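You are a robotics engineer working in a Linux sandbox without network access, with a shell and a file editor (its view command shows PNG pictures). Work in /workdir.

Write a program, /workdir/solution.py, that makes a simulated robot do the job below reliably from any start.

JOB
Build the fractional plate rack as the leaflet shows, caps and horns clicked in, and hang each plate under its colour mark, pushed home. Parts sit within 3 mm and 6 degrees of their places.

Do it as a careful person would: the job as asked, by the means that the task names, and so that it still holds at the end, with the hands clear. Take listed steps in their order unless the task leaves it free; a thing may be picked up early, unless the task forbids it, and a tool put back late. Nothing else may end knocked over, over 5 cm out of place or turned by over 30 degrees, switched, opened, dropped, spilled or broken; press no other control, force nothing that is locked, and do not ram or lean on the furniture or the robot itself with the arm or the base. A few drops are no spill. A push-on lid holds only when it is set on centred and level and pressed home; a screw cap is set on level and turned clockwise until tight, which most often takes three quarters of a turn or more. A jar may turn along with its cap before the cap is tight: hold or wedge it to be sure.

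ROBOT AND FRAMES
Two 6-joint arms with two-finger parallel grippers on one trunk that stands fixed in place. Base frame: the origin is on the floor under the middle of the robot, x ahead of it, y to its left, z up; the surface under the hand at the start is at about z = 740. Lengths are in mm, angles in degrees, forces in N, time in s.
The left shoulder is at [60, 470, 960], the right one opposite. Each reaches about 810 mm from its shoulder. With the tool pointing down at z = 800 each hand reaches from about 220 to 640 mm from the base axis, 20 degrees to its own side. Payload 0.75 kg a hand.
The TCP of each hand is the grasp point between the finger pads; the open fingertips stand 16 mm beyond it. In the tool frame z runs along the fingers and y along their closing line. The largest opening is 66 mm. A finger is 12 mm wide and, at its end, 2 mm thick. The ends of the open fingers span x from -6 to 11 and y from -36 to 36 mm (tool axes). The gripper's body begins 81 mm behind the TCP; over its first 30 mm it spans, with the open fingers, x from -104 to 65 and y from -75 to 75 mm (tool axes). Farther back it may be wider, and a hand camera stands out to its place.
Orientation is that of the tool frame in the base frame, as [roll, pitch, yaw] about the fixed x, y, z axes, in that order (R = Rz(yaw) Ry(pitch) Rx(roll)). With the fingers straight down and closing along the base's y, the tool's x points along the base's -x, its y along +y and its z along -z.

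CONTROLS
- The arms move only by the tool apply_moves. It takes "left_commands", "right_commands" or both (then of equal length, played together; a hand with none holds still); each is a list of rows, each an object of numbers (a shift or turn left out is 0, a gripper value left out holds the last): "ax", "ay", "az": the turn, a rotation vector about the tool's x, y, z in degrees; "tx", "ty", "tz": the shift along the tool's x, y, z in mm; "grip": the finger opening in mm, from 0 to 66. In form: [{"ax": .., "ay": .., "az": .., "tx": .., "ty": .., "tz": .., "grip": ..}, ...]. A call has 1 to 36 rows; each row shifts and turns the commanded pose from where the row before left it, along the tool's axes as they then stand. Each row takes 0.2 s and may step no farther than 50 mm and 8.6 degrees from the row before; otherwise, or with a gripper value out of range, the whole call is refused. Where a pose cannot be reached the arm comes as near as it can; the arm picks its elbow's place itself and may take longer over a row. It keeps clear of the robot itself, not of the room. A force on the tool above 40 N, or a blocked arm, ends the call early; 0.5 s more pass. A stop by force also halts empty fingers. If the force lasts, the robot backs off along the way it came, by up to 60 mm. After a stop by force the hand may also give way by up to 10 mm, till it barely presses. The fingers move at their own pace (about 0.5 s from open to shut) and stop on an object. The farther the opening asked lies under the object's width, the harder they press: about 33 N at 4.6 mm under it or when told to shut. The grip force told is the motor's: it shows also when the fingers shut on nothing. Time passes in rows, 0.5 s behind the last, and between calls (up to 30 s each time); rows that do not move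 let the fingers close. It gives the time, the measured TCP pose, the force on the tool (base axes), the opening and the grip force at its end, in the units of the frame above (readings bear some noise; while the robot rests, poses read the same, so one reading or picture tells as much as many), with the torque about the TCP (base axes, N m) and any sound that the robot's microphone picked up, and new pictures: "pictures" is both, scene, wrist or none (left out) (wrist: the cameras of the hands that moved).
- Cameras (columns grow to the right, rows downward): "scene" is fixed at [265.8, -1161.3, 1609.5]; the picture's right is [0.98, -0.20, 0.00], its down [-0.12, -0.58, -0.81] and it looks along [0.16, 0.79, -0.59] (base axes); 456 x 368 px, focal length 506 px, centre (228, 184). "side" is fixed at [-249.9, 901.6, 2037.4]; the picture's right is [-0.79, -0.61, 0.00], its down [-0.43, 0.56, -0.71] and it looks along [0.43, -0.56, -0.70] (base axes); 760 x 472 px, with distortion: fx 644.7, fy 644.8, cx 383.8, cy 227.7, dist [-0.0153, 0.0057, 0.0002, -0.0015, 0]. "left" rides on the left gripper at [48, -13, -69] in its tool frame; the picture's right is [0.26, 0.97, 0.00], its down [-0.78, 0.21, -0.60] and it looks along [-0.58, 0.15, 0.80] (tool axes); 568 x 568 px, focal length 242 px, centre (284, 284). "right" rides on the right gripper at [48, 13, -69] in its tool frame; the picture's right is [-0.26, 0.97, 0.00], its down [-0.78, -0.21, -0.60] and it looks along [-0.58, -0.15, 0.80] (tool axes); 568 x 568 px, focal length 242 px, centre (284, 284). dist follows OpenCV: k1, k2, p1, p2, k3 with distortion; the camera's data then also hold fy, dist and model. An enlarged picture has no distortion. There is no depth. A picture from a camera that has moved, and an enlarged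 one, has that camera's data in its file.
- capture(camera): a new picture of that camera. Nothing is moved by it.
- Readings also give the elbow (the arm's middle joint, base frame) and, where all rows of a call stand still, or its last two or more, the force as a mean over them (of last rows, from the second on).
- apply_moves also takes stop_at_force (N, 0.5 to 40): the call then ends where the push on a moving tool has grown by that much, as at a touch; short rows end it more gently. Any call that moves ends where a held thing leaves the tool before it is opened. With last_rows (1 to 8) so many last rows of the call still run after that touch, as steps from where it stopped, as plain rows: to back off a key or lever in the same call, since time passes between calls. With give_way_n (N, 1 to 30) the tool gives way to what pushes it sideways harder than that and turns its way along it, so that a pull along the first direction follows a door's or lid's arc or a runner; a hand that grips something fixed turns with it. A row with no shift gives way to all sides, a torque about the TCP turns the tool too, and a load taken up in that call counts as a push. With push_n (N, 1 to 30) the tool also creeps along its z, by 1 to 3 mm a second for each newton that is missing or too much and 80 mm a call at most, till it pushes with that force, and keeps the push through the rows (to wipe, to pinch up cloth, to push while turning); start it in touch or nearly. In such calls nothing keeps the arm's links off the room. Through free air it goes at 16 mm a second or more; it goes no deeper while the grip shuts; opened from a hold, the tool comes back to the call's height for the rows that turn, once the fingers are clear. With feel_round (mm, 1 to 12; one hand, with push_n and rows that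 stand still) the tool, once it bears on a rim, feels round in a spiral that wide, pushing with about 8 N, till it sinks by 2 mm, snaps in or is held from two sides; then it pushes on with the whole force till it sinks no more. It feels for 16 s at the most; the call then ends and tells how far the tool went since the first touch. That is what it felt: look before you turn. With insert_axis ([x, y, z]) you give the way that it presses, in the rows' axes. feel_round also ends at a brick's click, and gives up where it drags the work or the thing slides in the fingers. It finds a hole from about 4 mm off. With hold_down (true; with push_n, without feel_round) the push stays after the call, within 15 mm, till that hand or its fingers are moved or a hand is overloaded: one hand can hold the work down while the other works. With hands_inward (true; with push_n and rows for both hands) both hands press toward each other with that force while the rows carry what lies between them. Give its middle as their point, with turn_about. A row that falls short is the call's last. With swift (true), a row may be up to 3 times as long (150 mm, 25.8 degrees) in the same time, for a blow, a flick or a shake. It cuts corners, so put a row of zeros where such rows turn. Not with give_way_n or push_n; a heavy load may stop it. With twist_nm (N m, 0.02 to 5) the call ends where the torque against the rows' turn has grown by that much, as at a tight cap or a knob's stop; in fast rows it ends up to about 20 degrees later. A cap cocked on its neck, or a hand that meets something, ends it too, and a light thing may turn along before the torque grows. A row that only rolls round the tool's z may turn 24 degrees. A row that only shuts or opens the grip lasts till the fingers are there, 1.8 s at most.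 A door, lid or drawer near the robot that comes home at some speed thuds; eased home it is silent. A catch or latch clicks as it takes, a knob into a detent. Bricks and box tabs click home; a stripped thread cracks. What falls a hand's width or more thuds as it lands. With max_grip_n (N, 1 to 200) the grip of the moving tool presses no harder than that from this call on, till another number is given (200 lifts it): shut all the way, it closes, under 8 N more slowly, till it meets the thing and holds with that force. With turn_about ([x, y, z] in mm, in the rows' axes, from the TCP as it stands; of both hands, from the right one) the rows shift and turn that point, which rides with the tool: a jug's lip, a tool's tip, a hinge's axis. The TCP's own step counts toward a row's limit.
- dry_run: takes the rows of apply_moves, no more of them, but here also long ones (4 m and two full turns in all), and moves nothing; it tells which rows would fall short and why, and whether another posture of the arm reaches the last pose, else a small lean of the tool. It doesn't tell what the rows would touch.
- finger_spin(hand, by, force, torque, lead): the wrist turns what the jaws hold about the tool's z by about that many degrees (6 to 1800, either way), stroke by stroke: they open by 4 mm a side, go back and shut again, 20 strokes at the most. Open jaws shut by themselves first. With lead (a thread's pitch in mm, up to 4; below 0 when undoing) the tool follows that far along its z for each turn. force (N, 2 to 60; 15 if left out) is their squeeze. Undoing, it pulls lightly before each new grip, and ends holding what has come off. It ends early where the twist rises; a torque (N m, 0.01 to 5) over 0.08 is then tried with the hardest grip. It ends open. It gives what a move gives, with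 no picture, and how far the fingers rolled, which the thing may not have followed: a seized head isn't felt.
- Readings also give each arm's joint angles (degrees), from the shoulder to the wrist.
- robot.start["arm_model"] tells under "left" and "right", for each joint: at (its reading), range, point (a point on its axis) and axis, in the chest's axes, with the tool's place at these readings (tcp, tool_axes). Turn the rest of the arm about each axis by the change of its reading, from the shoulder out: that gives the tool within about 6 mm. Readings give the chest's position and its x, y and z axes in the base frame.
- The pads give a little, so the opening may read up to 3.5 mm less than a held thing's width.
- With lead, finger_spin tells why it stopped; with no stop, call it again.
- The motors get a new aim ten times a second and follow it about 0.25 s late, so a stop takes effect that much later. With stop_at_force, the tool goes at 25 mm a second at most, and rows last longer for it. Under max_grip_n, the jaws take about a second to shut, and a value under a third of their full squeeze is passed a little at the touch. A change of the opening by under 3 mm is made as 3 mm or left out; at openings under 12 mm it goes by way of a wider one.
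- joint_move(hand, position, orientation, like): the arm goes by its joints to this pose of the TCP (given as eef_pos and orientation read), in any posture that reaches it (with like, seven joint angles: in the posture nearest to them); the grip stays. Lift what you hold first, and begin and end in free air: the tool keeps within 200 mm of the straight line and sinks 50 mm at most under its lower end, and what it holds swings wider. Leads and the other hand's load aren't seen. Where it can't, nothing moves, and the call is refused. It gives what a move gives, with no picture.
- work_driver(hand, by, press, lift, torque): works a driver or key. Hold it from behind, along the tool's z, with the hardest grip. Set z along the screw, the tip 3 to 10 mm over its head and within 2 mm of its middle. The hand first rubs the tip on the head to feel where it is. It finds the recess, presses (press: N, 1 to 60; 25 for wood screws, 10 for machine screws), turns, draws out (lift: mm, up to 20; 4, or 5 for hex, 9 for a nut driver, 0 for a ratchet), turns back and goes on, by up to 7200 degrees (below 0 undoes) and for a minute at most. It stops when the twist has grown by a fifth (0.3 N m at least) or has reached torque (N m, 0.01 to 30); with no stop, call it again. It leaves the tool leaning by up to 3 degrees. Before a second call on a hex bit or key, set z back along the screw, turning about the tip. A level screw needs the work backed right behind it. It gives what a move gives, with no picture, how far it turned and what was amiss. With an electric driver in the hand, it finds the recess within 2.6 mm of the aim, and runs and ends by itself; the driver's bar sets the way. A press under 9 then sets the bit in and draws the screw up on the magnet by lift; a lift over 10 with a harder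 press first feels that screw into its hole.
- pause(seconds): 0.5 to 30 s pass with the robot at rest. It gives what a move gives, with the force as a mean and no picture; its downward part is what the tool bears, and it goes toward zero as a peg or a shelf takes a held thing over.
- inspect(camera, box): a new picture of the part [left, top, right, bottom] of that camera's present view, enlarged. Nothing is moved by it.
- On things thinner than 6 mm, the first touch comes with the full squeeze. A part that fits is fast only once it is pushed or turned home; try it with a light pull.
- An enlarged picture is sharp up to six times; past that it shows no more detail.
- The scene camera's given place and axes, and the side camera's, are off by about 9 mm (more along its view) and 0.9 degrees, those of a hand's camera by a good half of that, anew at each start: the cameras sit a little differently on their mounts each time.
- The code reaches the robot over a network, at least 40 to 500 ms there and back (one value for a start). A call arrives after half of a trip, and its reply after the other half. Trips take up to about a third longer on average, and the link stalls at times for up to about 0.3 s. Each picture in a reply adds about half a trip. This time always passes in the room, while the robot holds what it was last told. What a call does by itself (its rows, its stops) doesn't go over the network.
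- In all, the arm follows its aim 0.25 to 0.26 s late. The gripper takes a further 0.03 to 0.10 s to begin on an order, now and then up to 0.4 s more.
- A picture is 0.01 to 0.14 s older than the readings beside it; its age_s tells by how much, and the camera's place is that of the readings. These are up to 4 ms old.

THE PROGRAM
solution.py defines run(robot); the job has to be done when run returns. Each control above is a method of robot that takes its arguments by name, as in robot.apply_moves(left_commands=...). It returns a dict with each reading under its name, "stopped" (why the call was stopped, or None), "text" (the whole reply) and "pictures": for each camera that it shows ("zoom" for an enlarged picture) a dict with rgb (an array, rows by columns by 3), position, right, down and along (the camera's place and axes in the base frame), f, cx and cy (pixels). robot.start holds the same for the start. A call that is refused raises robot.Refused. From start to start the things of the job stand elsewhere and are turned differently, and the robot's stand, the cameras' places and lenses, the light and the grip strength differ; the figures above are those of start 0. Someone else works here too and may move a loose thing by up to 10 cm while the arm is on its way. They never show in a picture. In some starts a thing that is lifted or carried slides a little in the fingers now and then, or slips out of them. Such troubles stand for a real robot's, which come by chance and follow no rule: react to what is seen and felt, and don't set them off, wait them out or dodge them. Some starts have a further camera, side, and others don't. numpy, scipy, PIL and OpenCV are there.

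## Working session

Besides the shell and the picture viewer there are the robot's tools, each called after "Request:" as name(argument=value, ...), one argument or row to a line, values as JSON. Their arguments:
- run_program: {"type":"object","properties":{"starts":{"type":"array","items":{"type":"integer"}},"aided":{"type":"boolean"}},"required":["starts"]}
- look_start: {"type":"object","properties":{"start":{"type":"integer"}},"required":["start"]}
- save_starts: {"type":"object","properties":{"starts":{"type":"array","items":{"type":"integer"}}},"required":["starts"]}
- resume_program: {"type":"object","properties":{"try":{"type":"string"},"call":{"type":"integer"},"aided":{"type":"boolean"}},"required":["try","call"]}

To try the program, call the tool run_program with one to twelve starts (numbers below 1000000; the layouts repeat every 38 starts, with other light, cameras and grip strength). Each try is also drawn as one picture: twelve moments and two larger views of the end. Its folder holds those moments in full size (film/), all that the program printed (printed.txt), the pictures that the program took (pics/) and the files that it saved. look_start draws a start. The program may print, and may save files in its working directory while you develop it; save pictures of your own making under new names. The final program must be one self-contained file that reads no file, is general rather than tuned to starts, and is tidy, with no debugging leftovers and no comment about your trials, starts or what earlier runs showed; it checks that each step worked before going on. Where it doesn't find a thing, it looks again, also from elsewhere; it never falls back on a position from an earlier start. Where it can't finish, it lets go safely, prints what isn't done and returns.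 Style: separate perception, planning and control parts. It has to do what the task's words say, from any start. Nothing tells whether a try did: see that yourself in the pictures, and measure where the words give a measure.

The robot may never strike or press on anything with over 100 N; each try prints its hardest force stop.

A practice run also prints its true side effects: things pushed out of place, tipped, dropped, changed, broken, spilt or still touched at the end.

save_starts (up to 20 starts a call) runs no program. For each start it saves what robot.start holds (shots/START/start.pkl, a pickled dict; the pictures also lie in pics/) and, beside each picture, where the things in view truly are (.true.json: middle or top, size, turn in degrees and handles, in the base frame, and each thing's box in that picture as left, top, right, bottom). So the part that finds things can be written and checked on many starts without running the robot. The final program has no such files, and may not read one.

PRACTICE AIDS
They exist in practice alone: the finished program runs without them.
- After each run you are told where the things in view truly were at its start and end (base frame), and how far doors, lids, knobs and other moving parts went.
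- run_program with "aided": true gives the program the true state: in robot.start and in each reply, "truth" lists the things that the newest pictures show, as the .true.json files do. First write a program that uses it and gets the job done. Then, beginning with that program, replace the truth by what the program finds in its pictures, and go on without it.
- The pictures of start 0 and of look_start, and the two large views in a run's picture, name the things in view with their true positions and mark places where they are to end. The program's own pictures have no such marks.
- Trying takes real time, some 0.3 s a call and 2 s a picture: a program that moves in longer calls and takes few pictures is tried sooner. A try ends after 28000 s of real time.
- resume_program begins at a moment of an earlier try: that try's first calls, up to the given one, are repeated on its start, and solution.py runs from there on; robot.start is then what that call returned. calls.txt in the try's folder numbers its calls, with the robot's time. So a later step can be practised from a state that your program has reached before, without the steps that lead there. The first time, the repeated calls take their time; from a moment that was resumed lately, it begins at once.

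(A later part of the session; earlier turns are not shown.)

```bash
cd /workdir && cat parts/60_planning.py parts/70_handling.py
```

```text
# ======================================================================================
# Planning: grasps, presses, lookouts and routes that are within reach and touch nothing else
# ======================================================================================

Grasp = namedtuple('Grasp', 'tool width depth cost')
Place = namedtuple('Place', 'pose way_in')
Transfer = namedtuple('Transfer', 'cost arm grasp pick place')

APPROACH_PLAY, RELEASE_PLAY, STANDOFF = 18.0, 8.0, 40.0
ROUND = ('horn', *RINGS)


def pointing(tip, along, across):
    """The tool's pose with its fingertips at a point, given its z and roughly its y."""
    along = unit(along)
    across = unit(across - (across @ along) * along)
    axes = np.c_[np.cross(across, along), across, along]
    return pose(tip - axes @ TIP, axes)


def backed(tool, distance):
    return shifted(tool, -distance * tool[:3, 2])


def leaning(*turns):
    """Straight down, turned by some degrees about each of some axes in turn."""
    along = -EZ
    for axis, degrees in turns:
        along = rot(axis * degrees * DEG) @ along
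    return along


def grasps_of(kind):
    """The pinches that hold a part, as poses of the tool in the part's frame."""
    if kind == 'panel':
        return [Grasp(pointing([0, y, PANEL_HEIGHT - 20], leaning((EY, skew), (EX, lean)), s * EX), 12, 30,
                      (skew / 8) ** 2)
                for y in (-30, -15, 0, 15, 30) for lean in range(-50, 51, 10) for skew in (0, -5, -10) for s in SIDES]
    if kind == 'cap':
        return [Grasp(pointing([0, 0, z], leaning((np.cross(across, EZ), skew), (across, lean)), s * across), width, 12,
                      cost + (lean / 40) ** 2 + (skew / 8) ** 2)
                for across, z, width, cost in ((EX, -4, 30.2, 0), (EY, -1, 21, 3))
                for lean in range(-50, 51, 10) for skew in (-10, 0, 10) for s in SIDES]
    if kind == 'horn':
        return [Grasp(pointing([x, 0, 0] + 4 * leaning((EY, -lean)), leaning((EY, -lean)), s * EY), 2 * HORN_RADIUS, 32,
                      ((70 - lean) / 30) ** 2) for x in (-8, 0) for lean in range(0, 71, 10) for s in SIDES]
    radius, thickness, _ = RINGS[kind]
    tip = BORE + 1.5 + 0.2 * (radius - BORE)
    return [Grasp(pointing(tip * EZ, leaning((EX, lean)), EX), thickness, radius - tip + 4, (lean / 50) ** 2)
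            for lean in (-40, -20, 0, 20, 40)]


def turns_of(kind):
    """The turns that leave a part looking the same."""
    flips = [np.eye(3)] if kind in ('panel', 'horn') else [np.eye(3), rot(np.pi * EZ)]
    spins = range(0, 360, 10) if kind in ROUND else [0]
    return [pose(rotation=flip @ rot(spin * DEG * EX)) for flip in flips for spin in spins]


GRASPS = {kind: grasps_of(kind) for kind in SOLIDS}
TURNS = {kind: turns_of(kind) for kind in SOLIDS}
SKINS = {kind: np.vstack([solid.skin(10) for solid in solids]) for kind, solids in SOLIDS.items()}
FINGER_SKIN = np.vstack([finger_solids(FINGER, 0, False)[1].skin(5), finger_solids(CARRIAGE, 0, False)[1].skin(10)])
BODY_SKIN = np.vstack([solid.skin(12) for solid in HAND_BODY])
CAMERA_SKIN = block([-11, -11, -22], [11, 11, 1], GRIPPER_GREY).skin(8)


def most_alike(kind, goal, near):
    """Of the poses that look like the goal, the one that is turned least from another."""
    goal = max((goal @ turn for turn in TURNS[kind]), key=lambda alike: np.trace(alike[:3, :3].T @ near[:3, :3]))
    return goal @ pose(rotation=rot(EX * rotvec(inverse(goal) @ near)[0])) if kind in ROUND else goal


def hand_cloud(arm, opening, load=None):
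    """Points on the hand, and on a load given as (kind, hold), with the room that each should have."""
    finger = FINGER_SKIN + EY * opening / 2
    points = np.vstack([finger, finger * [1, -1, 1], BODY_SKIN, apply(arm.mount, CAMERA_SKIN)])
    margins = np.clip(2.5 + 0.1 * (TIP[2] - points[:, 2]), 0, 8)
    if load:
        skin = apply(load[1], SKINS[load[0]])
        points, margins = np.r_[points, skin], np.r_[margins, np.full(len(skin), 4.0)]
    return points, margins


class Obstacles:
    """The table and some bodies."""

    def __init__(self, bodies):
        self.solids = [(inverse(body.pose), solid) for body in bodies for solid in body.solids]
        corners = [apply(body.pose, solid.corners) for body in bodies for solid in body.solids]
        self.low, self.high = np.array([c.min(0) for c in corners]), np.array([c.max(0) for c in corners])

    def room(self, tool, cloud, scale=1.0):
        """The least share of its margin that any point of a cloud keeps; 1 if all keep all of it."""
        points, margins = apply(tool, cloud[0]), scale * cloud[1]
        share = min(((points[:, 2] - TABLE_Z) / margins).min(), 1.0)
        low, high = points - margins[:, None], points + margins[:, None]
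        for k in np.nonzero(((self.low < high.max(0)) & (self.high > low.min(0))).all(1))[0]:
            near = ((self.low[k] < high) & (self.high[k] > low)).all(1)
            if near.any():
                frame, solid = self.solids[k]
                share = min(share, (-solid.depth(apply(frame, points[near])) / margins[near]).min())
        return share

    def crowding(self, stations):
        """The cost of the tightest of some (tool, cloud) stations."""
        share = 1.0
        for tool, cloud in stations:
            share = min(share, self.room(tool, cloud))
            if share < 0.3:
                return np.inf
        return 12 * (1 - share) ** 2


def strain(arm, *tools):
    """The cost of the worst of some poses of the tool; infinite beyond reach or near a joint's limit."""
    worst = 0.0
    for tool in tools:
        q = arm.calibration.joints(tool) if tool[2, 2] < 0.2 else None
        if q is None:
            return np.inf
        wrist = tool[:3, 3] - WRIST_TO_TCP * tool[:3, 2]
        if np.hypot(*(wrist - SHOULDERS[arm.side])[:2]) < 170 or (wrist[0] < 210 and wrist[2] < 1190 - 1.4 * wrist[0]):
            return np.inf
        waist, shoulder, elbow, roll, pitch, spin = q / DEG
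        if not (abs(waist) < 100 and -90 < shoulder < 67 and 26 < elbow < 155 and abs(roll) < 140
                and 14 < pitch < 110 and abs(spin) < 160):
            return np.inf
        worst = max(worst, (max(65 - elbow, 0) / 20) ** 2 + (max(35 - pitch, 0) / 12) ** 2
                    + (roll / 90) ** 2 + (spin / 130) ** 4)
    return worst


def arm_spheres(arm, q):
    """Spheres that hold an arm and its load."""
    tool, elbow = forward(arm.side, q), elbow_of(arm.side, q)
    wrist = tool[:3, 3] - WRIST_TO_TCP * tool[:3, 2]
    spheres = [(*point, 45) for point in (*np.linspace(SHOULDERS[arm.side], elbow, 5), *np.linspace(elbow, wrist, 6))]
    spheres += [(*apply(tool, point), radius) for point, radius in (
        ((0, 0, -145), 50), ((-75, 0, -108), 40), ((50, 0, -80), 30), ((0, 0, -5), 42),
        *(((0, y, z), 38) for y in (-45, 0, 45) for z in (-55, -92)))]
    if arm.held:
        spheres += [(*point, 15) for point in apply(tool @ arm.hold, SKINS[arm.held.kind][::8])]
    return np.array(spheres)


def arms_gap(arm, postures, other, q):
    """The least distance between one arm in any of some postures and the other arm."""
    mine, theirs = np.vstack([arm_spheres(arm, posture) for posture in postures]), arm_spheres(other, q)
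    return (np.linalg.norm(mine[:, None, :3] - theirs[:, :3], axis=2) - mine[:, 3:] - theirs[:, 3]).min()


def cheapest(options, extra_cost, limit=np.inf):
    """The (cost, option) that is cheapest once a further cost, dearer to work out, is added."""
    best = (np.inf, None)
    for cost, option in sorted(options, key=lambda pair: pair[0]):
        if cost >= min(best[0], limit):
            break
        best = min(best, (cost + extra_cost(option), option), key=lambda pair: pair[0])
    return best


class Planner:
    ARMS_GAP = 35.0

    def __init__(self, scene, arms):
        self.scene, self.arms = scene, arms

    def transfer(self, part, start, place):
        """The best arm and grasp to take a part from one Place to another; the cost is infinite if there is none."""
        rest = self.scene.bodies(part)
        others = Obstacles(rest)
        with_part = [Obstacles(rest + [part.at(end.pose)]) for end in (start, place)]

        def options(arm, grasp, end):
            for turn in TURNS[part.kind]:
                tool = end.pose @ turn @ grasp.tool
                cost = strain(arm, tool, shifted(tool, -end.way_in), backed(tool, grasp.depth + STANDOFF))
                lever = apply(end.pose, part.solids[0].centre) - apply(tool, TIP)
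                yield cost + (np.cross(lever, WEIGHTS[part.kind] * EZ) @ tool[:3, 1] / 70) ** 2, tool

        def crowding(arm, grasp, end, obstacles, play, tool):
            empty = hand_cloud(arm, min(grasp.width + play, 66))
            full = hand_cloud(arm, grasp.width)
            return (obstacles.crowding((backed(tool, back), empty) for back in (0, grasp.depth, grasp.depth + STANDOFF))
                    + others.crowding((shifted(tool, -share * end.way_in), full) for share in (0.5, 1)))

        ways = []
        for arm in self.arms.values():
            for grasp in GRASPS[part.kind]:
                ends = [list(options(arm, grasp, end)) for end in (start, place)]
                ways.append((grasp.cost + sum(min(cost for cost, _ in end) for end in ends), arm, grasp, ends))
        best = Transfer(np.inf, None, None, None, None)
        for bound, arm, grasp, ends in sorted(ways, key=lambda way: way[0]):
            if bound >= best.cost:
                break
            cost, tools = grasp.cost, []
            for end, choices, obstacles, play in zip((start, place), ends, with_part, (APPROACH_PLAY, RELEASE_PLAY)):
                extra, tool = cheapest(choices, partial(crowding, arm, grasp, end, obstacles, play), best.cost - cost)
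                cost, tools = cost + extra, tools + [tool]
                if cost >= best.cost:
                    break
            else:
                best = Transfer(cost, arm, grasp, *tools)
        return best

    def press(self, part, point, way_in, straightness):
        """The arm and the tool's pose to press on a point of a part with shut fingertips, or None."""
        direction, obstacles = unit(way_in), Obstacles(self.scene.bodies(part))
        options = []
        for lean, roll, spin in product(range(0, 81, 10), range(-60, 61, 15), range(0, 360, 45)):
            along = leaning((EY, -lean), (EX, roll))
            off_line = np.arccos(np.clip(along @ direction, -1, 1)) / DEG
            if off_line < 62:
                tool = pointing(point, along, rot(along * spin * DEG) @ np.cross(along, EX + 1e-3 * EZ))
                lead = (apply(tool, hand_cloud(self.arms['left'], 0)[0][:4]) - point) @ direction
                tool = shifted(tool, -lead.max() * direction)
                options += [(strain(arm, tool, shifted(tool, -way_in)) + (off_line / straightness) ** 2, (arm, tool))
                            for arm in self.arms.values()]
        pressed = Obstacles([part])

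        def crowding(option):
            arm, tool = option
            cloud = hand_cloud(arm, 0)
            return (obstacles.crowding((shifted(tool, -share * way_in), cloud) for share in (0.05, 0.5, 1))
                    + pressed.crowding([(shifted(tool, -3 * direction), cloud)]))

        return cheapest(options, crowding)[1]

    def lookout(self, arm, points, busy, postures, distances):
        """The joint angles from which an arm's camera sees some points past the busy arm in its postures."""
        middle, obstacles = points.mean(0), Obstacles(self.scene.bodies())
        cloud, sideways = hand_cloud(arm, 66), np.sign(SHOULDERS[arm.side][1])
        gaze = unit(arm.eye[:3, 2] + EZ)
        tools = []
        for far, turn, rise, roll in product(distances, (0, 20, 40, 60), (15, 30, 45), (-90, -45, 0, 45, 90)):
            away = rot(-sideways * turn * DEG * EZ) @ rot(rise * DEG * EY) @ -EX
            upright = pointing(np.zeros(3), -away, np.cross(-away, -EZ))[:3, :3]
            axes = rot(roll * DEG * away) @ upright @ rot(np.cross(gaze, EZ))
            tools.append((0.5, pose(middle + far * away - axes @ arm.eye[:3, 3], axes)))

        def cost(tool):
            away = (tool @ arm.eye)[:3, 3] - middle
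            far = np.linalg.norm(away)
            return (strain(arm, tool) + (max(far - distances[0], 0) / 110) ** 2 + (max(distances[0] - far, 0) / 40) ** 2
                    + (np.arccos(-away[0] / far) / (55 * DEG)) ** 4)

        def hindrance(tool):
            q, camera = arm.calibration.joints(tool), tool @ arm.eye
            local = apply(inverse(camera), points)
            if (abs(local[:, :2]) > local[:, 2:]).any() or arms_gap(busy, postures, arm, q) < self.ARMS_GAP + 15:
                return np.inf
            if min(arms_gap(busy, postures[:1], arm, way) for way in sampled([arm.q, q], 15 * DEG)) < self.ARMS_GAP:
                return np.inf
            hands = [Body('hand', hand_solids(66), tool), busy.hand.at(busy.calibration.tool(postures[-1]))]
            sight = points - camera[:3, 3]
            hidden = cast(hands, camera[:3, 3], unit(sight))[0] < np.linalg.norm(sight, axis=1)
            return 8 * hidden.mean() + (np.inf if obstacles.room(tool, cloud, 4) < 1 else 0)

        tool = cheapest([(move + cost(tool), tool) for move, tool in [(0, arm.tool), *tools]], hindrance)[1]
        return None if tool is None else arm.calibration.joints(tool)

    def route(self, arm, goal, opening):
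        """The corners of a free joint path to a posture: straight there, or by way of a raised arm."""
        obstacles = Obstacles(self.scene.bodies(arm.held))
        cloud = hand_cloud(arm, opening, arm.held and (arm.held.kind, arm.hold))
        ends = np.array([apply(arm.calibration.tool(q), TIP) for q in (arm.q, goal)])

        def room(corners):
            share = 1.0
            for tool in map(arm.calibration.tool, sampled(corners)):
                from_ends = np.linalg.norm(ends - apply(tool, TIP), axis=1).min()
                share = min(share, obstacles.room(tool, cloud, np.clip(0.3 + from_ends / 20, 0, 3.5)))
                if share < 0:
                    break
            return share

        best, raised = (0.0, None), -DEG * np.eye(6)[1]
        for first, last in sorted(product((0, 6, 14, 26), repeat=2), key=sum):
            corners = [arm.q, arm.q + first * raised, goal + last * raised, goal]
            best = max(best, (room(corners), corners), key=lambda pair: pair[0])
            if best[0] == 1:
                break
        if best[0] < 0.4:
            raise Trouble(f'there is no free way for the {arm.side} arm')
        return best[1]


# ======================================================================================
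# Handling: the two arms at work, guided by the cameras
# ======================================================================================

class Moved(Trouble):
    """A part is not where it was last seen."""


class Worker:
    """Picks parts up, lines them up, puts them down and presses them."""

    def __init__(self, robot):
        self.arms = {side: Arm(robot, side) for side in SHOULDERS}
        self.sight = Sight(robot, self.arms)
        self.scene = self.planner = None

    def other(self, arm):
        return next(other for other in self.arms.values() if other is not arm)

    @staticmethod
    def rest_posture(arm, y=450.0):
        return backward(arm.side, pointing([330, y * np.sign(SHOULDERS[arm.side][1]), 1010], leaning((EY, -10)), EY))

    def survey(self):
        """Finds the kit, first from one pair of lookouts and then from others."""
        for y in (260.0, 450.0, 160.0):
            for arm in self.arms.values():
                arm.follow([arm.q, self.rest_posture(arm, y)], grip=66)
                if arm.eye is arm.mount:
                    self.sight.find_eye(arm)
            views = self.sight.find_kit()
            if views:
                self.scene, self.planner = self.sight.scene, Planner(self.sight.scene, self.arms)
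                return views
        raise Trouble('the kit is nowhere to be seen')

    def travel(self, arm, goal, grip=None, onward=()):
        """Goes to a posture by a free route; the other arm makes way for that and for the onward poses."""
        corners = self.planner.route(arm, goal, max(arm.opening, grip or 0))
        other = self.other(arm)
        postures = [*sampled(corners, 8 * DEG), *map(arm.calibration.joints, onward)]
        if arms_gap(arm, [q for q in postures if q is not None], other, other.q) < Planner.ARMS_GAP:
            other.follow(self.planner.route(other, self.rest_posture(other), other.opening))
        arm.follow(corners, grip=grip)

    def travel_to(self, arm, tool, grip=None, onward=()):
        goal = arm.calibration.joints(tool)
        if goal is None:
            raise Trouble(f'the {arm.side} arm cannot reach there')
        self.travel(arm, goal, grip, onward)

    def watch(self, arm, points, onward, distances=(240, 300, 360)):
        """Has the other hand's camera watch some points; gives its name, or None if it cannot."""
        other = self.other(arm)
        postures = [q for q in (arm.q, *map(arm.calibration.joints, onward)) if q is not None]
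        goal = self.planner.lookout(other, points, arm, postures, distances)
        if goal is None:
            return None
        if abs(goal - other.q).max() > DEG:
            other.follow(self.planner.route(other, goal, 66), grip=66)
        return other.side

    def views_of(self, part, arm, watcher):
        """A part as the hand's own camera sees it, and enlarged as the watching one does."""
        views = [self.sight.look(arm.side)]
        if watcher:
            size = 2 * part.solids[0].radius + 90
            views.append(self.sight.look(watcher, cube(apply(part.pose, part.solids[0].centre), size)))
        return views

    def pick_up(self, part, plan):
        """Takes a part, looking at it afresh from two distances before the fingers go round it."""
        arm, grasp, relative = plan.arm, plan.grasp, inverse(part.pose) @ plan.pick
        part.firm = False
        self.travel_to(arm, backed(plan.pick, grasp.depth + STANDOFF), min(grasp.width + APPROACH_PLAY, 66),
                       [plan.pick])
        for shift, turn, back in ((4, 5, grasp.depth + 2), (1.5, 2, 0)):
            prior = spread([shift, shift, 1], [1, 2, turn / 3 if part.kind == 'panel' else turn])
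            if not self.sight.measure(part, [self.sight.look(arm.side)], prior):
                raise Moved(f'the {part.kind} is no longer where it was')
            arm.settle(backed(part.pose @ relative, back), plan.pick[:3, 2], 1.6 if back == 0 else 2.5)
        arm.grip(0)
        if not grasp.width - 4.5 < arm.opening < grasp.width + 2.5:
            raise Moved(f'the fingers did not close on the {part.kind}')
        arm.take(part)
        arm.line(shifted(arm.tool, part.way_out))

    def measure_load(self, arm, watcher):
        """Finds how the part lies in the hand."""
        part = arm.held
        views = self.views_of(part, arm, watcher)
        for scale in (1, 3):
            if self.sight.measure(part, views, scale ** 2 * spread([2.5, 1.5, 2.5], [2.5, 5, 2], arm.tool[:3, :3]),
                                  apply(arm.tool, TIP)):
                arm.hold = inverse(arm.tool) @ part.pose
                return
        raise Trouble(f'the {part.kind} is not to be seen in the hand')

    @staticmethod
    def tool_for(arm, goal):
        """The pose of the tool that puts its load at a goal."""
        return most_alike(arm.held.kind, goal, arm.held.pose) @ inverse(arm.hold)

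    def line_up(self, arm, watcher, goal, direction, points, tolerance):
        """Brings some points of the load, by sight and along a direction, to where they lie in a goal pose."""
        for _ in range(3):
            self.measure_load(arm, watcher)
            tool, in_hand = self.tool_for(arm, goal), apply(arm.hold, points)
            if arm.miss(tool, direction, in_hand) < 10:
                break
            arm.line(shifted(tool, -arm.RUN_UP * direction))
        arm.settle(tool, direction, tolerance, in_hand)

    def carry(self, arm, plan, place):
        """Carries the load to where its way in begins; gives the camera that watches there."""
        self.travel_to(arm, shifted(plan.place, -place.way_in), onward=[plan.place])
        part = arm.held
        points = apply(shifted(place.pose, -place.way_in / 2), SKINS[part.kind][::len(SKINS[part.kind]) // 25])
        return self.watch(arm, points, [plan.place], (330, 390) if part.kind == 'panel' else (240, 300, 360))

    def let_go(self, arm, grasp):
        arm.release(min(grasp.width + RELEASE_PLAY, 66))
        arm.line(backed(arm.tool, grasp.depth + STANDOFF))

    def press(self, part, point, way_in, forces):
        """Pushes a part with shut fingertips till they reach a point, and then with some forces."""
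        plan = self.planner.press(part, point, way_in, 600 / forces[-1] ** 0.8)
        if plan is None:
            raise Trouble(f'neither hand can press the {part.kind}')
        arm, tool = plan
        start, direction = shifted(tool, -way_in), unit(way_in)
        self.travel_to(arm, shifted(start, -15 * direction), 0, [tool])
        self.sight.look(arm.side)
        arm.settle(start, direction, 1.5)
        arm.line(shifted(tool, direction), pace=0.25, touching=True)
        snapped = arm.push(apply(arm.tool, TIP), direction, forces)
        arm.line(shifted(start, -15 * direction))
        return arm, snapped
```

```bash
cd /workdir && cat parts/80_job.py; cat dev/debug.py dev/build.py dev/lg dev/plan.py dev/g.py
```

```text
# ======================================================================================
# The job: the leaflet's steps
# ======================================================================================

CLICK_FORCES, NUDGE = (6,9,12,15,18,21,24,27,30), (6,)


class Caught(Trouble):
    """A part has not gone in, but is still in the hand."""


class Step:
    """One part to be brought to its seat.  The subclasses say where that is and how the part goes in."""

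    kind = None

    def __init__(self, worker, name, rack):
        self.worker, self.name, self.rack, self.part = worker, name, rack, None

    @property
    def frame(self):
        return self.worker.scene.frame

    def direction(self, axis):
        return self.frame[:3, :3] @ axis

    def offset(self):
        """How far the part lies from its seat, along the kit's axes, and by how much it is turned."""
        seat = most_alike(self.kind, self.seat, self.part.pose)
        way = difference(self.part.pose, seat)
        return way[:3] @ self.frame[:3, :3], np.linalg.norm(way[3:])

    def feel_in(self, arm, inward, depth, across):
        """Leads the held part into a fit of some depth; where it bears on the rim, sways it across till it sinks."""
        seated = self.worker.tool_for(arm, self.seat)
        sways = [[0 * EX]] + [[self.direction(s * wide * axis) for s in (-1, 1, 0)] for wide in (2, 3.5) for axis in across]
        for sway in sways:
            arm.line(*(shifted(seated, aside) for aside in sway), pace=0.1, touching=True)
            if (seated[:3, 3] - arm.tool[:3, 3]) @ inward < depth - 4:
                return
        raise Caught(f'the {self.kind} has caught on its way in')


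class PanelStep(Step):
    """The panel slides down between the posts."""

    kind = 'panel'
    CORNERS = np.array([(0, s * PANEL_HALF, 0) for s in SIDES])

    @property
    def seat(self):
        return self.frame @ pose([0, 0, BASE_TOP])

    @property
    def place(self):
        return Place(self.seat, self.direction(-(POST_TOP - BASE_TOP + 16) * EZ))

    def insert(self, arm, watcher):
        """One corner goes in first and finds its post's web, which leaves all the play for the other."""
        end = np.sign(SHOULDERS[arm.side][1])

        def slanted(first, second, gap):
            tilt = rot(EX * end * (first - second) / (2 * PANEL_HALF))
            return self.frame @ pose([0, end * (1 - gap), POST_TOP + (first + second) / 2], tilt)

        def go(*poses):
            arm.line(*(self.worker.tool_for(arm, goal) for goal in poses), pace=0.2, touching=True)

        self.worker.line_up(arm, watcher, slanted(5, 20, 4), -EZ, self.CORNERS, 1.3)
        go(slanted(-6, 9, 4), slanted(-6, 9, -0.5))
        go(slanted(-7, 3, -0.5))
        go(slanted(-12, -6, -0.5), slanted(-22, -22, 0.5))
        self.worker.measure_load(arm, watcher)
        if apply(arm.held.pose, self.CORNERS)[:, 2].max() > TABLE_Z + POST_TOP - 8:
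            raise Caught('the panel has caught on a post')
        go(shifted(self.seat, -2 * EZ))

    def press(self):
        return self.worker.press(self.part, apply(self.seat, PANEL_HEIGHT * EZ), -(self.offset()[0][2] + 15) * EZ, NUDGE)


class CapStep(Step):
    """A cap goes astride a post and clicks."""

    kind = 'cap'
    FEET = np.array([(s * 12.5, 0, CAP_TOP - CAP_HEIGHT) for s in SIDES])

    def __init__(self, worker, name, rack, y):
        super().__init__(worker, name, rack)
        self.y = y

    @property
    def seat(self):
        return self.frame @ pose([0, self.y, POST_TOP + 1])

    @property
    def place(self):
        return Place(self.seat, -28 * EZ)

    def insert(self, arm, watcher):
        self.worker.line_up(arm, watcher, shifted(self.seat, 15 * EZ), -EZ, self.FEET, 1.0)
        self.feel_in(arm, -EZ, CAP_HEIGHT - CAP_TOP, [EX])
        arm.push(arm.held.position, -EZ, CLICK_FORCES)

    def press(self):
        return self.worker.press(self.part, apply(self.seat, CAP_TOP * EZ), -20 * EZ, CLICK_FORCES)


class HornStep(Step):
    """A horn's peg goes into a hole of the panel and clicks."""

    kind = 'horn'
    ENDS = np.array([(-HORN_LENGTH / 4, 0, 0), (HORN_LENGTH / 2 + PEG_LENGTH, 0, 0)])

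    def __init__(self, worker, name, rack, mark):
        super().__init__(worker, name, rack)
        self.mark = mark

    @property
    def seat(self):
        return self.rack.hole(self.mark) @ pose([-HORN_LENGTH / 2, 0, 0])

    @property
    def place(self):
        return Place(self.seat, self.direction((PEG_LENGTH + 16) * EX))

    def insert(self, arm, watcher):
        inward = self.direction(EX)
        self.worker.line_up(arm, watcher, shifted(self.seat, -(PEG_LENGTH + 4) * inward), inward, self.ENDS, 1.2)
        self.feel_in(arm, inward, PEG_LENGTH, [EY, EZ])
        arm.push(arm.held.position, inward, CLICK_FORCES)

    def press(self):
        return self.worker.press(self.part, apply(self.seat, -HORN_LENGTH / 2 * EX), self.direction(22 * EX),
                                 CLICK_FORCES)


class RingStep(Step):
    """A bumper or a plate is hung on a horn, in front of what hangs there, and pushed home."""

    def __init__(self, worker, name, rack, kind, mark, stack):
        super().__init__(worker, name, rack)
        self.kind, self.mark, self.stack, self.thickness = kind, mark, stack, RINGS[kind][1]

    @property
    def seat(self):
        return self.rack.hole(self.mark) @ pose([-self.stack - self.thickness / 2, 0, HORN_RADIUS - BORE])

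    @property
    def place(self):
        free = HORN_LENGTH - self.stack
        gap = min(18, free - self.thickness - 7)
        return Place(shifted(self.seat, self.direction([-gap, 0, BORE - HORN_RADIUS])),
                     self.direction((free - gap + 12) * EX))

    def insert(self, arm, watcher):
        place = self.place
        self.worker.line_up(arm, watcher, shifted(place.pose, -place.way_in + self.direction(5 * EX)),
                            self.direction(EX), np.zeros((1, 3)), 1.5)
        arm.line(self.worker.tool_for(arm, place.pose), pace=0.25, touching=True)
        if np.linalg.norm(arm.held.position - place.pose[:3, 3]) > 5:
            raise Caught(f'the {self.kind} has caught on the horn')
        arm.line(self.worker.tool_for(arm, shifted(place.pose, -2 * EZ)), pace=0.25, touching=True)

    def press(self):
        face = self.rack.hole(self.mark) @ pose([-self.stack - self.thickness, 0, 0])
        return self.worker.press(self.part, apply(face, 31 * EZ), self.direction((10 - self.offset()[0][0]) * EX),
                                 NUDGE)


class Rack:
    """The leaflet's steps in their order."""

    def __init__(self, worker):
        self.worker = worker
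        self.steps = [PanelStep(worker, 'the panel', self)]
        self.steps += [CapStep(worker, f'the {side} cap', self, y) for side, y in (('left', POST_Y), ('right', -POST_Y))]
        self.steps += [HornStep(worker, f'the horn under the {mark} mark', self, mark) for mark in MARKS]
        self.steps += [RingStep(worker, f'the bumper under the {mark} mark', self, 'bumper', mark, 0) for mark in MARKS]
        for mark, count in (('orange', 4), ('teal', 4), ('white', 2)):
            self.steps += [RingStep(worker, f'{mark} plate {k + 1}', self, mark, mark,
                                    RINGS['bumper'][1] + k * RINGS[mark][1]) for k in range(count)]

    def hole(self, mark):
        return self.steps[0].part.pose @ pose([PANEL_FACE, MARKS[mark], HOLE_HEIGHT])

    def prepare(self):
        worker = self.worker
        views = worker.survey()
        panel = worker.scene.parts[0]
        guesses = [panel.at(shifted(panel.pose, [x, 0, z])) for x, z in [(0, 0)] + [(x, -6) for x in range(-50, 70, 20)]]
        worker.scene.parts.remove(panel)
        fit = max((worker.sight.fit(guess, list(views.values()), spread([8, 10, 1], [0.3, 0.5, 4])) for guess in guesses),
                  key=lambda fit: fit.score)
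        panel.pose = fit.pose
        worker.scene.parts.append(panel)
        for _ in range(2):
            worker.sight.search('cap', views)

    def do(self, step):
        worker = self.worker
        free = [part for part in worker.scene.parts if part.kind == step.kind and not part.used]
        plans = [(worker.planner.transfer(part, Place(part.pose, -part.way_out), step.place), part) for part in free]
        plan, step.part = min(plans, key=lambda pair: pair[0].cost)
        if plan.arm is None:
            raise Trouble('no plan')
        part, arm = step.part, plan.arm
        part.used = True
        worker.pick_up(part, plan)
        watcher = worker.carry(arm, plan, step.place)
        for _ in range(5):
            try:
                step.insert(arm, watcher)
                break
            except Caught:
                out = -unit(step.place.way_in)
                arm.line(shifted(arm.tool, out * (np.linalg.norm(step.place.way_in) + 5
                                                  - (part.position - step.place.pose[:3, 3]) @ out)))
        worker.let_go(arm, plan.grasp)
        for _ in range(3):
            worker.sight.measure(part, worker.views_of(part, arm, watcher), spread(3, 3))
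            shift, turn = step.offset()
            if np.linalg.norm(shift) < 1.5 and turn < 3 * DEG:
                break
            arm, _ = step.press()
            part.pose = most_alike(part.kind, step.seat, part.pose)
            watcher = worker.watch(arm, apply(part.pose, SKINS[part.kind][::10]), [])
        part.firm = True


def run(robot):
    rack = Rack(Worker(robot))
    rack.prepare()
    for step in rack.steps:
        rack.do(step)

# ---------------- development only ----------------
import pickle, base64, sys, io, time, traceback, types
np.set_printoptions(precision=1, suppress=True, linewidth=250)
class D: calls=0; n=0; t=0; worker=None; truth=[]; robot=None; stop=None; state=None; save=True
def log(*a): print(f'[{D.calls} {D.t:.0f}s]',*a,flush=True)
def dd(x): return np.asarray(x)*[1,1,1,57.3,57.3,57.3]
class Spy:
    Refused=Exception
    def __init__(s,r): s.r=r;s.start=r.start
    def __getattr__(s,n):
        if n.startswith('__') or n=='r': raise AttributeError(n)
        f=getattr(s.r,n)
        def g(**k):
            rep=f(**k);D.calls+=1;D.t=rep.get('time_s',D.t)
            if rep.get('truth'): D.truth=rep['truth']
            if n=='apply_moves':
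                extra=[l for l in rep['text'].split('\n') if not l.startswith(('left_','right_','chest','time_s','right joints','left joints','truth','stops so far'))]
                if extra: log('   TEXT',' | '.join(extra)[:400])
            return rep
        return g
    def __getstate__(s): return {}
def kit(p):
    return inverse(D.worker.scene.frame)@p
def truth_of(part):
    if not D.truth or D.worker.scene is None: return ''
    y0=min((-120,-70,-20,30),key=lambda y:abs(y-D.worker.scene.frame[1,3]));c=apply(kit(part.pose),[0,0,50] if part.kind=='panel' else [0,0,-3.5] if part.kind=='cap' else [0,0,0])
    L=[t for t in D.truth if part.kind in t['name']]
    if not L: return ''
    t=min(L,key=lambda t:np.linalg.norm(np.array(t['centre'])-[490,y0,740]-c));return f"err {c-(np.array(t['centre'])-[490,y0,740])} yaw {t.get('yaw')} tilt {t.get('tilt')}"
def shot(fit,name):
    if not D.save: return
    ims=[]
    for e in fit.edges():
        im=np.ascontiguousarray((255*(e.picture.rgb[:,:,::-1]/255.)**.75).astype(np.uint8))
        for p,k in zip(e.pixels,e.agreement()): cv2.circle(im,(int((p[0]-.5)*16),int((p[1]-.5)*16)),14,(0,255,0) if k>.4 else (0,0,255),-1,cv2.LINE_AA,4)
        if im.shape[0]==im.shape[1]: im=im[::-1,::-1]
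        ims.append(cv2.resize(im,(im.shape[1]*568//im.shape[0],568)))
    cv2.imwrite(f'd{D.calls:03d}_{name}.jpg',np.hstack(ims))
def wrap(cls,name,after=None,before=None):
    f=getattr(cls,name)
    def g(s,*a,**k):
        b=before(s,*a,**k) if before else None
        r=f(s,*a,**k)
        if after: after(s,r,b,*a,**k)
        return r
    setattr(cls,name,g)
_fi=Fit.__init__
def _init(s,*a,**k): _fi(s,*a,**k);D.fit=s
Fit.__init__=_init
def a_bear(s,r,b,name,view):
    f=D.fit;log(f'   bear {name} q{f.quality:.2f}/{f.support:.0f} {dd(f.twist)}'+('' if r else ' BAD'))
    if not r: shot(f,'bear')
wrap(Sight,'_take_bearings',a_bear)
def a_meas(s,r,b,part,views,*a,**k):
    f=D.fit;P=kit(f.pose);log(f'   meas {part.kind} q{f.quality:.2f}/{f.support:.0f} d{dd(f.twist)} sd{np.sqrt(np.diag(f.covariance))[:3]} at {P[:3,3]} r{rotvec(P)/DEG}',truth_of(part),'' if r else 'BAD');shot(f,part.kind)
    if D.save and not r: pickle.dump((part,views,a,k,s.scene),open(f'bad{D.calls:03d}.pkl','wb'))
wrap(Sight,'measure',a_meas)
wrap(Sight,'find_eye',lambda s,r,b,arm:log('eye',arm.side,round(D.fit.quality,2),dd(D.fit.twist)))
wrap(Sight,'find_kit',lambda s,r,b:log('kit',r and (s.scene.frame[:3,3],rotvec(s.scene.frame)/DEG)))
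wrap(Sight,'search',lambda s,r,b,kind,*a,**k:log('search',kind,r and (kit(r.pose)[:3,3],rotvec(kit(r.pose))/DEG,truth_of(r))))
def a_follow(s,r,b,*legs,pace=1,grip=None,touching=False):
    path=legs[-1]
    e=difference(s.tool,s.calibration.tool(path[-1]));log(f'  {s.side[0]} {"touch" if touching else "move"} {np.linalg.norm(s.tool[:3,3]-b):.0f} err {dd(e)} dq{((s.q-path[-1])/DEG*100).round().astype(int)} F{s.force} g{s.opening}')
wrap(Arm,'follow',a_follow,lambda s,*a,**k:s.tool[:3,3])
wrap(Arm,'grip',lambda s,r,b,o:log(f'  {s.side[0]} grip {o} -> {s.opening} {s.reply[s.side+"_grasp_force"]}N'))
_call=Arm._call
def call(s,rows,**k):
    T=s.tool;r=_call(s,rows,**k)
    if D.push is not None: log(f'  {s.side[0]} push {D.push:.0f} moved {dd(difference(s.tool,T))} F{s.force} g{s.opening}');D.push=None
    return r
Arm._call=call;D.push=None
wrap(Drive,'pressing',lambda s,r,b,q,p,f:setattr(D,'push',np.linalg.norm(f[-1])))
def a_plan(s,t,b,part,*a):
    if t.arm: log(f' plan {part.kind} {t.cost:.1f} {t.arm.side} w{t.grasp.width}',*[f'q{(t.arm.calibration.joints(T)/DEG).round().astype(int)} z{T[:3,2]}' for T in(t.pick,t.place)])
    else: log(' plan',part.kind,'none')
wrap(Planner,'transfer',a_plan)
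wrap(Planner,'press',lambda s,r,b,*a:log(' press plan',r and (r[0].side,r[1][:3,2],r[1][:3,0])))
class Stop(BaseException): pass
def b_do(s,step):
    k=s.steps.index(step);log('=== STEP',k,step.name)
    pickle.dump((D.calls,k,s),open(f'state{k:02d}.pkl','wb'))
    if D.stop is not None and k>=D.stop: raise Stop
wrap(Rack,'do',None,b_do)
_wi=Worker.__init__
def wi(s,r): D.worker=s;_wi(s,r)
Worker.__init__=wi
_mod=types.ModuleType('core');_mod.__dict__.update({k:v for k,v in globals().items() if not k.startswith('__')});sys.modules['core']=_mod
for _k,_v in list(globals().items()):
    if isinstance(_v,type) and _v.__module__==globals().get('__name__'): _v.__module__='core'
_run=run
def run(robot):
    spy=Spy(robot);Spy.Refused=robot.Refused
    try:
        if D.state is None: return _run(spy)
        import zlib
        D.calls,k,rack=pickle.loads(zlib.decompress(base64.b64decode(D.state)));D.worker=w=rack.worker;w.sight.robot=spy
        for a in w.arms.values(): a.robot=spy
        resume(rack,k)
    except Stop: log('stopped for practice')
    except Exception: traceback.print_exc(file=sys.stdout)
    finally: log('cpu',round(time.process_time()))
def resume(rack,k):
    for step in rack.steps[k:]: rack.do(step)
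"""build.py final | dev [stop_step] [run_dir step]"""
import sys,glob,base64,zlib,pickle
src=''.join(open(f).read() for f in sorted(glob.glob('/workdir/parts/[0-9]*.py')))
open('/workdir/core.py','w').write(src)
if sys.argv[1]!='final':
    src+=open('/workdir/dev/debug.py').read()
    if len(sys.argv)>2: src+=f'D.stop={sys.argv[2]}\n'
    if len(sys.argv)>3:
        raw=open(f'/workdir/runs/{sys.argv[3]}/state{int(sys.argv[4]):02d}.pkl','rb').read()
        sys.path.insert(0,'/workdir');import core;core.Spy=type('Spy',(),{})
        print('resume at call',pickle.loads(raw)[0])
        src+=f'D.state={base64.b64encode(zlib.compress(raw))!r}\n'
open('/workdir/solution.py','w').write(src)
#!/bin/bash
# lg run from_call to_call : compact log
d=$(ls -d /workdir/runs/$(printf %03d $1)_* | head -1); [ -n "$4" ] && d=/workdir/runs/$(printf %03d $1)_start$4
awk -v a=$2 -v b=$3 '{if(match($0,/^\[[0-9]+/)) n=substr($0,2,RLENGTH-1)+0; if(n>=a&&n<=b) print}' $d/printed.txt | grep -v 'bear .*\]$' | grep -v 'TEXT stops so far' | sed -E 's/ +/ /g; s/\[ /[/g; s/ \]/]/g; s/ dq\[[^]]*\]//; s/\| stops so far.*//; s/ sd\[[^]]*\]//; s/^\[([0-9]+) [0-9]+s\]/\1/' | cut -c1-230
from g import *
from y0 import Y0
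import time,json,glob
class R: pass
def setup(s):
    r=R();r.start=pickle.load(open(f'/workdir/shots/{s}/start.pkl','rb'));arms={h:Arm(r,h) for h in SHOULDERS}
    sc=Scene(pose([490,Y0[s],740]));T={}
    for f in glob.glob(f'/workdir/shots/{s}/**/*.true.json',recursive=True):
        j=json.load(open(f))
        for t in (j if isinstance(j,list) else j.get('things',j)): T[(t['name'],tuple(round(x) for x in t['centre']))]=t
    for t in T.values():
        if 'cap' in t['name']: sc.parts.append(Part('cap',on_table(*t['centre'][:2],t['yaw']*DEG,11)))
        if 'panel' in t['name'] and t['tilt']==90: sc.parts[0].pose=on_table(*t['centre'][:2],(t['yaw']+90)*DEG,t['centre'][2]-790)
    return r,arms,sc,Planner(sc,arms)
def show(t):
    if t.arm is None: return 'NONE'
    return f'{t.cost:.1f} {t.arm.side[0]} w{t.grasp.width:.0f} '+' '.join(str((t.arm.calibration.joints(T)/DEG).round().astype(int)[2:]).replace(' ',',').replace(',,',',').replace(',,',',')+f'z{T[:3,2].round(1)}' for T in(t.pick,t.place))
if __name__=='__main__':
  for s in (0,3,2,10,1,33):
    r,arms,sc,pl=setup(s);F=sc.frame;print('start',s,Y0[s])
    def do(part,pose_,way,final=None):
        t0=time.time();t=pl.transfer(part,Place(part.pose,-part.way_out),Place(pose_,np.array(way,float)));print('  ',part.kind,show(t),round(time.time()-t0,1));part.pose=pose_ if final is None else final;part.used=True
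    P=sc.parts[0];do(P,F@pose([0,0,12]),[0,0,-115])
    if s in(1,33): continue
    for c,y in zip(sc.parts[-2:],(167,-167)): do(c,F@pose([0,y,112.5]),[0,0,-25])
    for c,y in zip(sc.parts[1:4],MARKS.values()): do(c,P.pose@pose([-32.1,y,57]),[25,0,0])
    st={k:0 for k in MARKS}
    for kind,m in [('bumper',m) for m in MARKS]+[(m,m) for m,n in zip(MARKS,(4,4,2)) for _ in range(n)]:
        c=next(p for p in sc.parts if p.kind==kind and not p.used);t=RINGS[kind][1];gap=min(18,HORN_LENGTH-st[m]-t-7)
        H=P.pose@pose([-6,MARKS[m],57]);do(c,H@pose([-st[m]-gap-t/2,0,0]),[HORN_LENGTH+10-st[m]-gap,0,0],H@pose([-st[m]-t/2,0,-2.7]));st[m]+=t
        if st[m]<15 or kind=='white':
            t0=time.time();o=pl.press(c,apply(H,[-st[m],0,31]),np.array([35.,0,0]),40);print('      press',o and (o[0].side,o[1][:3,2],o[1][:3,0]),round(time.time()-t0,1))
import sys,pickle;sys.path.insert(0,'/workdir');sys.path.insert(0,'/workdir/dev')
from core import *
from mont import mont
np.set_printoptions(precision=2,suppress=True,linewidth=200)
def tcp_of(s,h): return pose(s[h+'_eef_pos'],Rotation.from_euler('xyz',s[h+'_orientation'],degrees=True).as_matrix())
def nominal_eye(h):
    d=pickle.load(open('/workdir/shots/0/start.pkl','rb'));return inverse(tcp_of(d,h))@given_camera(d['pictures'][h])
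def bright(rgb,gam=.7): return np.ascontiguousarray((255*(rgb[:,:,::-1]/255.)**gam).astype(np.uint8))
def wire(im,pic,cam,bodies,col=(0,255,0)):
    for b in bodies:
        for s in b.solids:
            if isinstance(s,Hull):
                for a,d in zip(s.start,s.span):
                    P=apply(b.pose,[a,a+d])
                    if (apply(inverse(cam),P)[:,2]<20).any(): continue
                    p=(pic.project(cam,P)-.5)*16;cv2.line(im,tuple(p[0].astype(int).tolist()),tuple(p[1].astype(int).tolist()),col,1,cv2.LINE_AA,4)
            else:
                P=apply(b.pose,s.outline(apply(inverse(b.pose),cam[:3,3]),2)[0])
                for p in pic.project(cam,P[apply(inverse(cam),P)[:,2]>20]): cv2.circle(im,(int((p[0]-.5)*16),int((p[1]-.5)*16)),10,col,-1,cv2.LINE_AA,4)
    return im
def overlay(e,gam=.7):
    im=bright(e.picture.rgb,gam);a=e.agreement()
    for p,k in zip(e.pixels,a): cv2.circle(im,(int((p[0]-.5)*16),int((p[1]-.5)*16)),16,(0,255,0) if k>.4 else (0,0,255),-1,cv2.LINE_AA,4)
    return im
def loadpic(f):
    r=pickle.load(open(f,'rb'));d=list(r['pictures'].values())[0];return r,Picture(d),given_camera(d)
```

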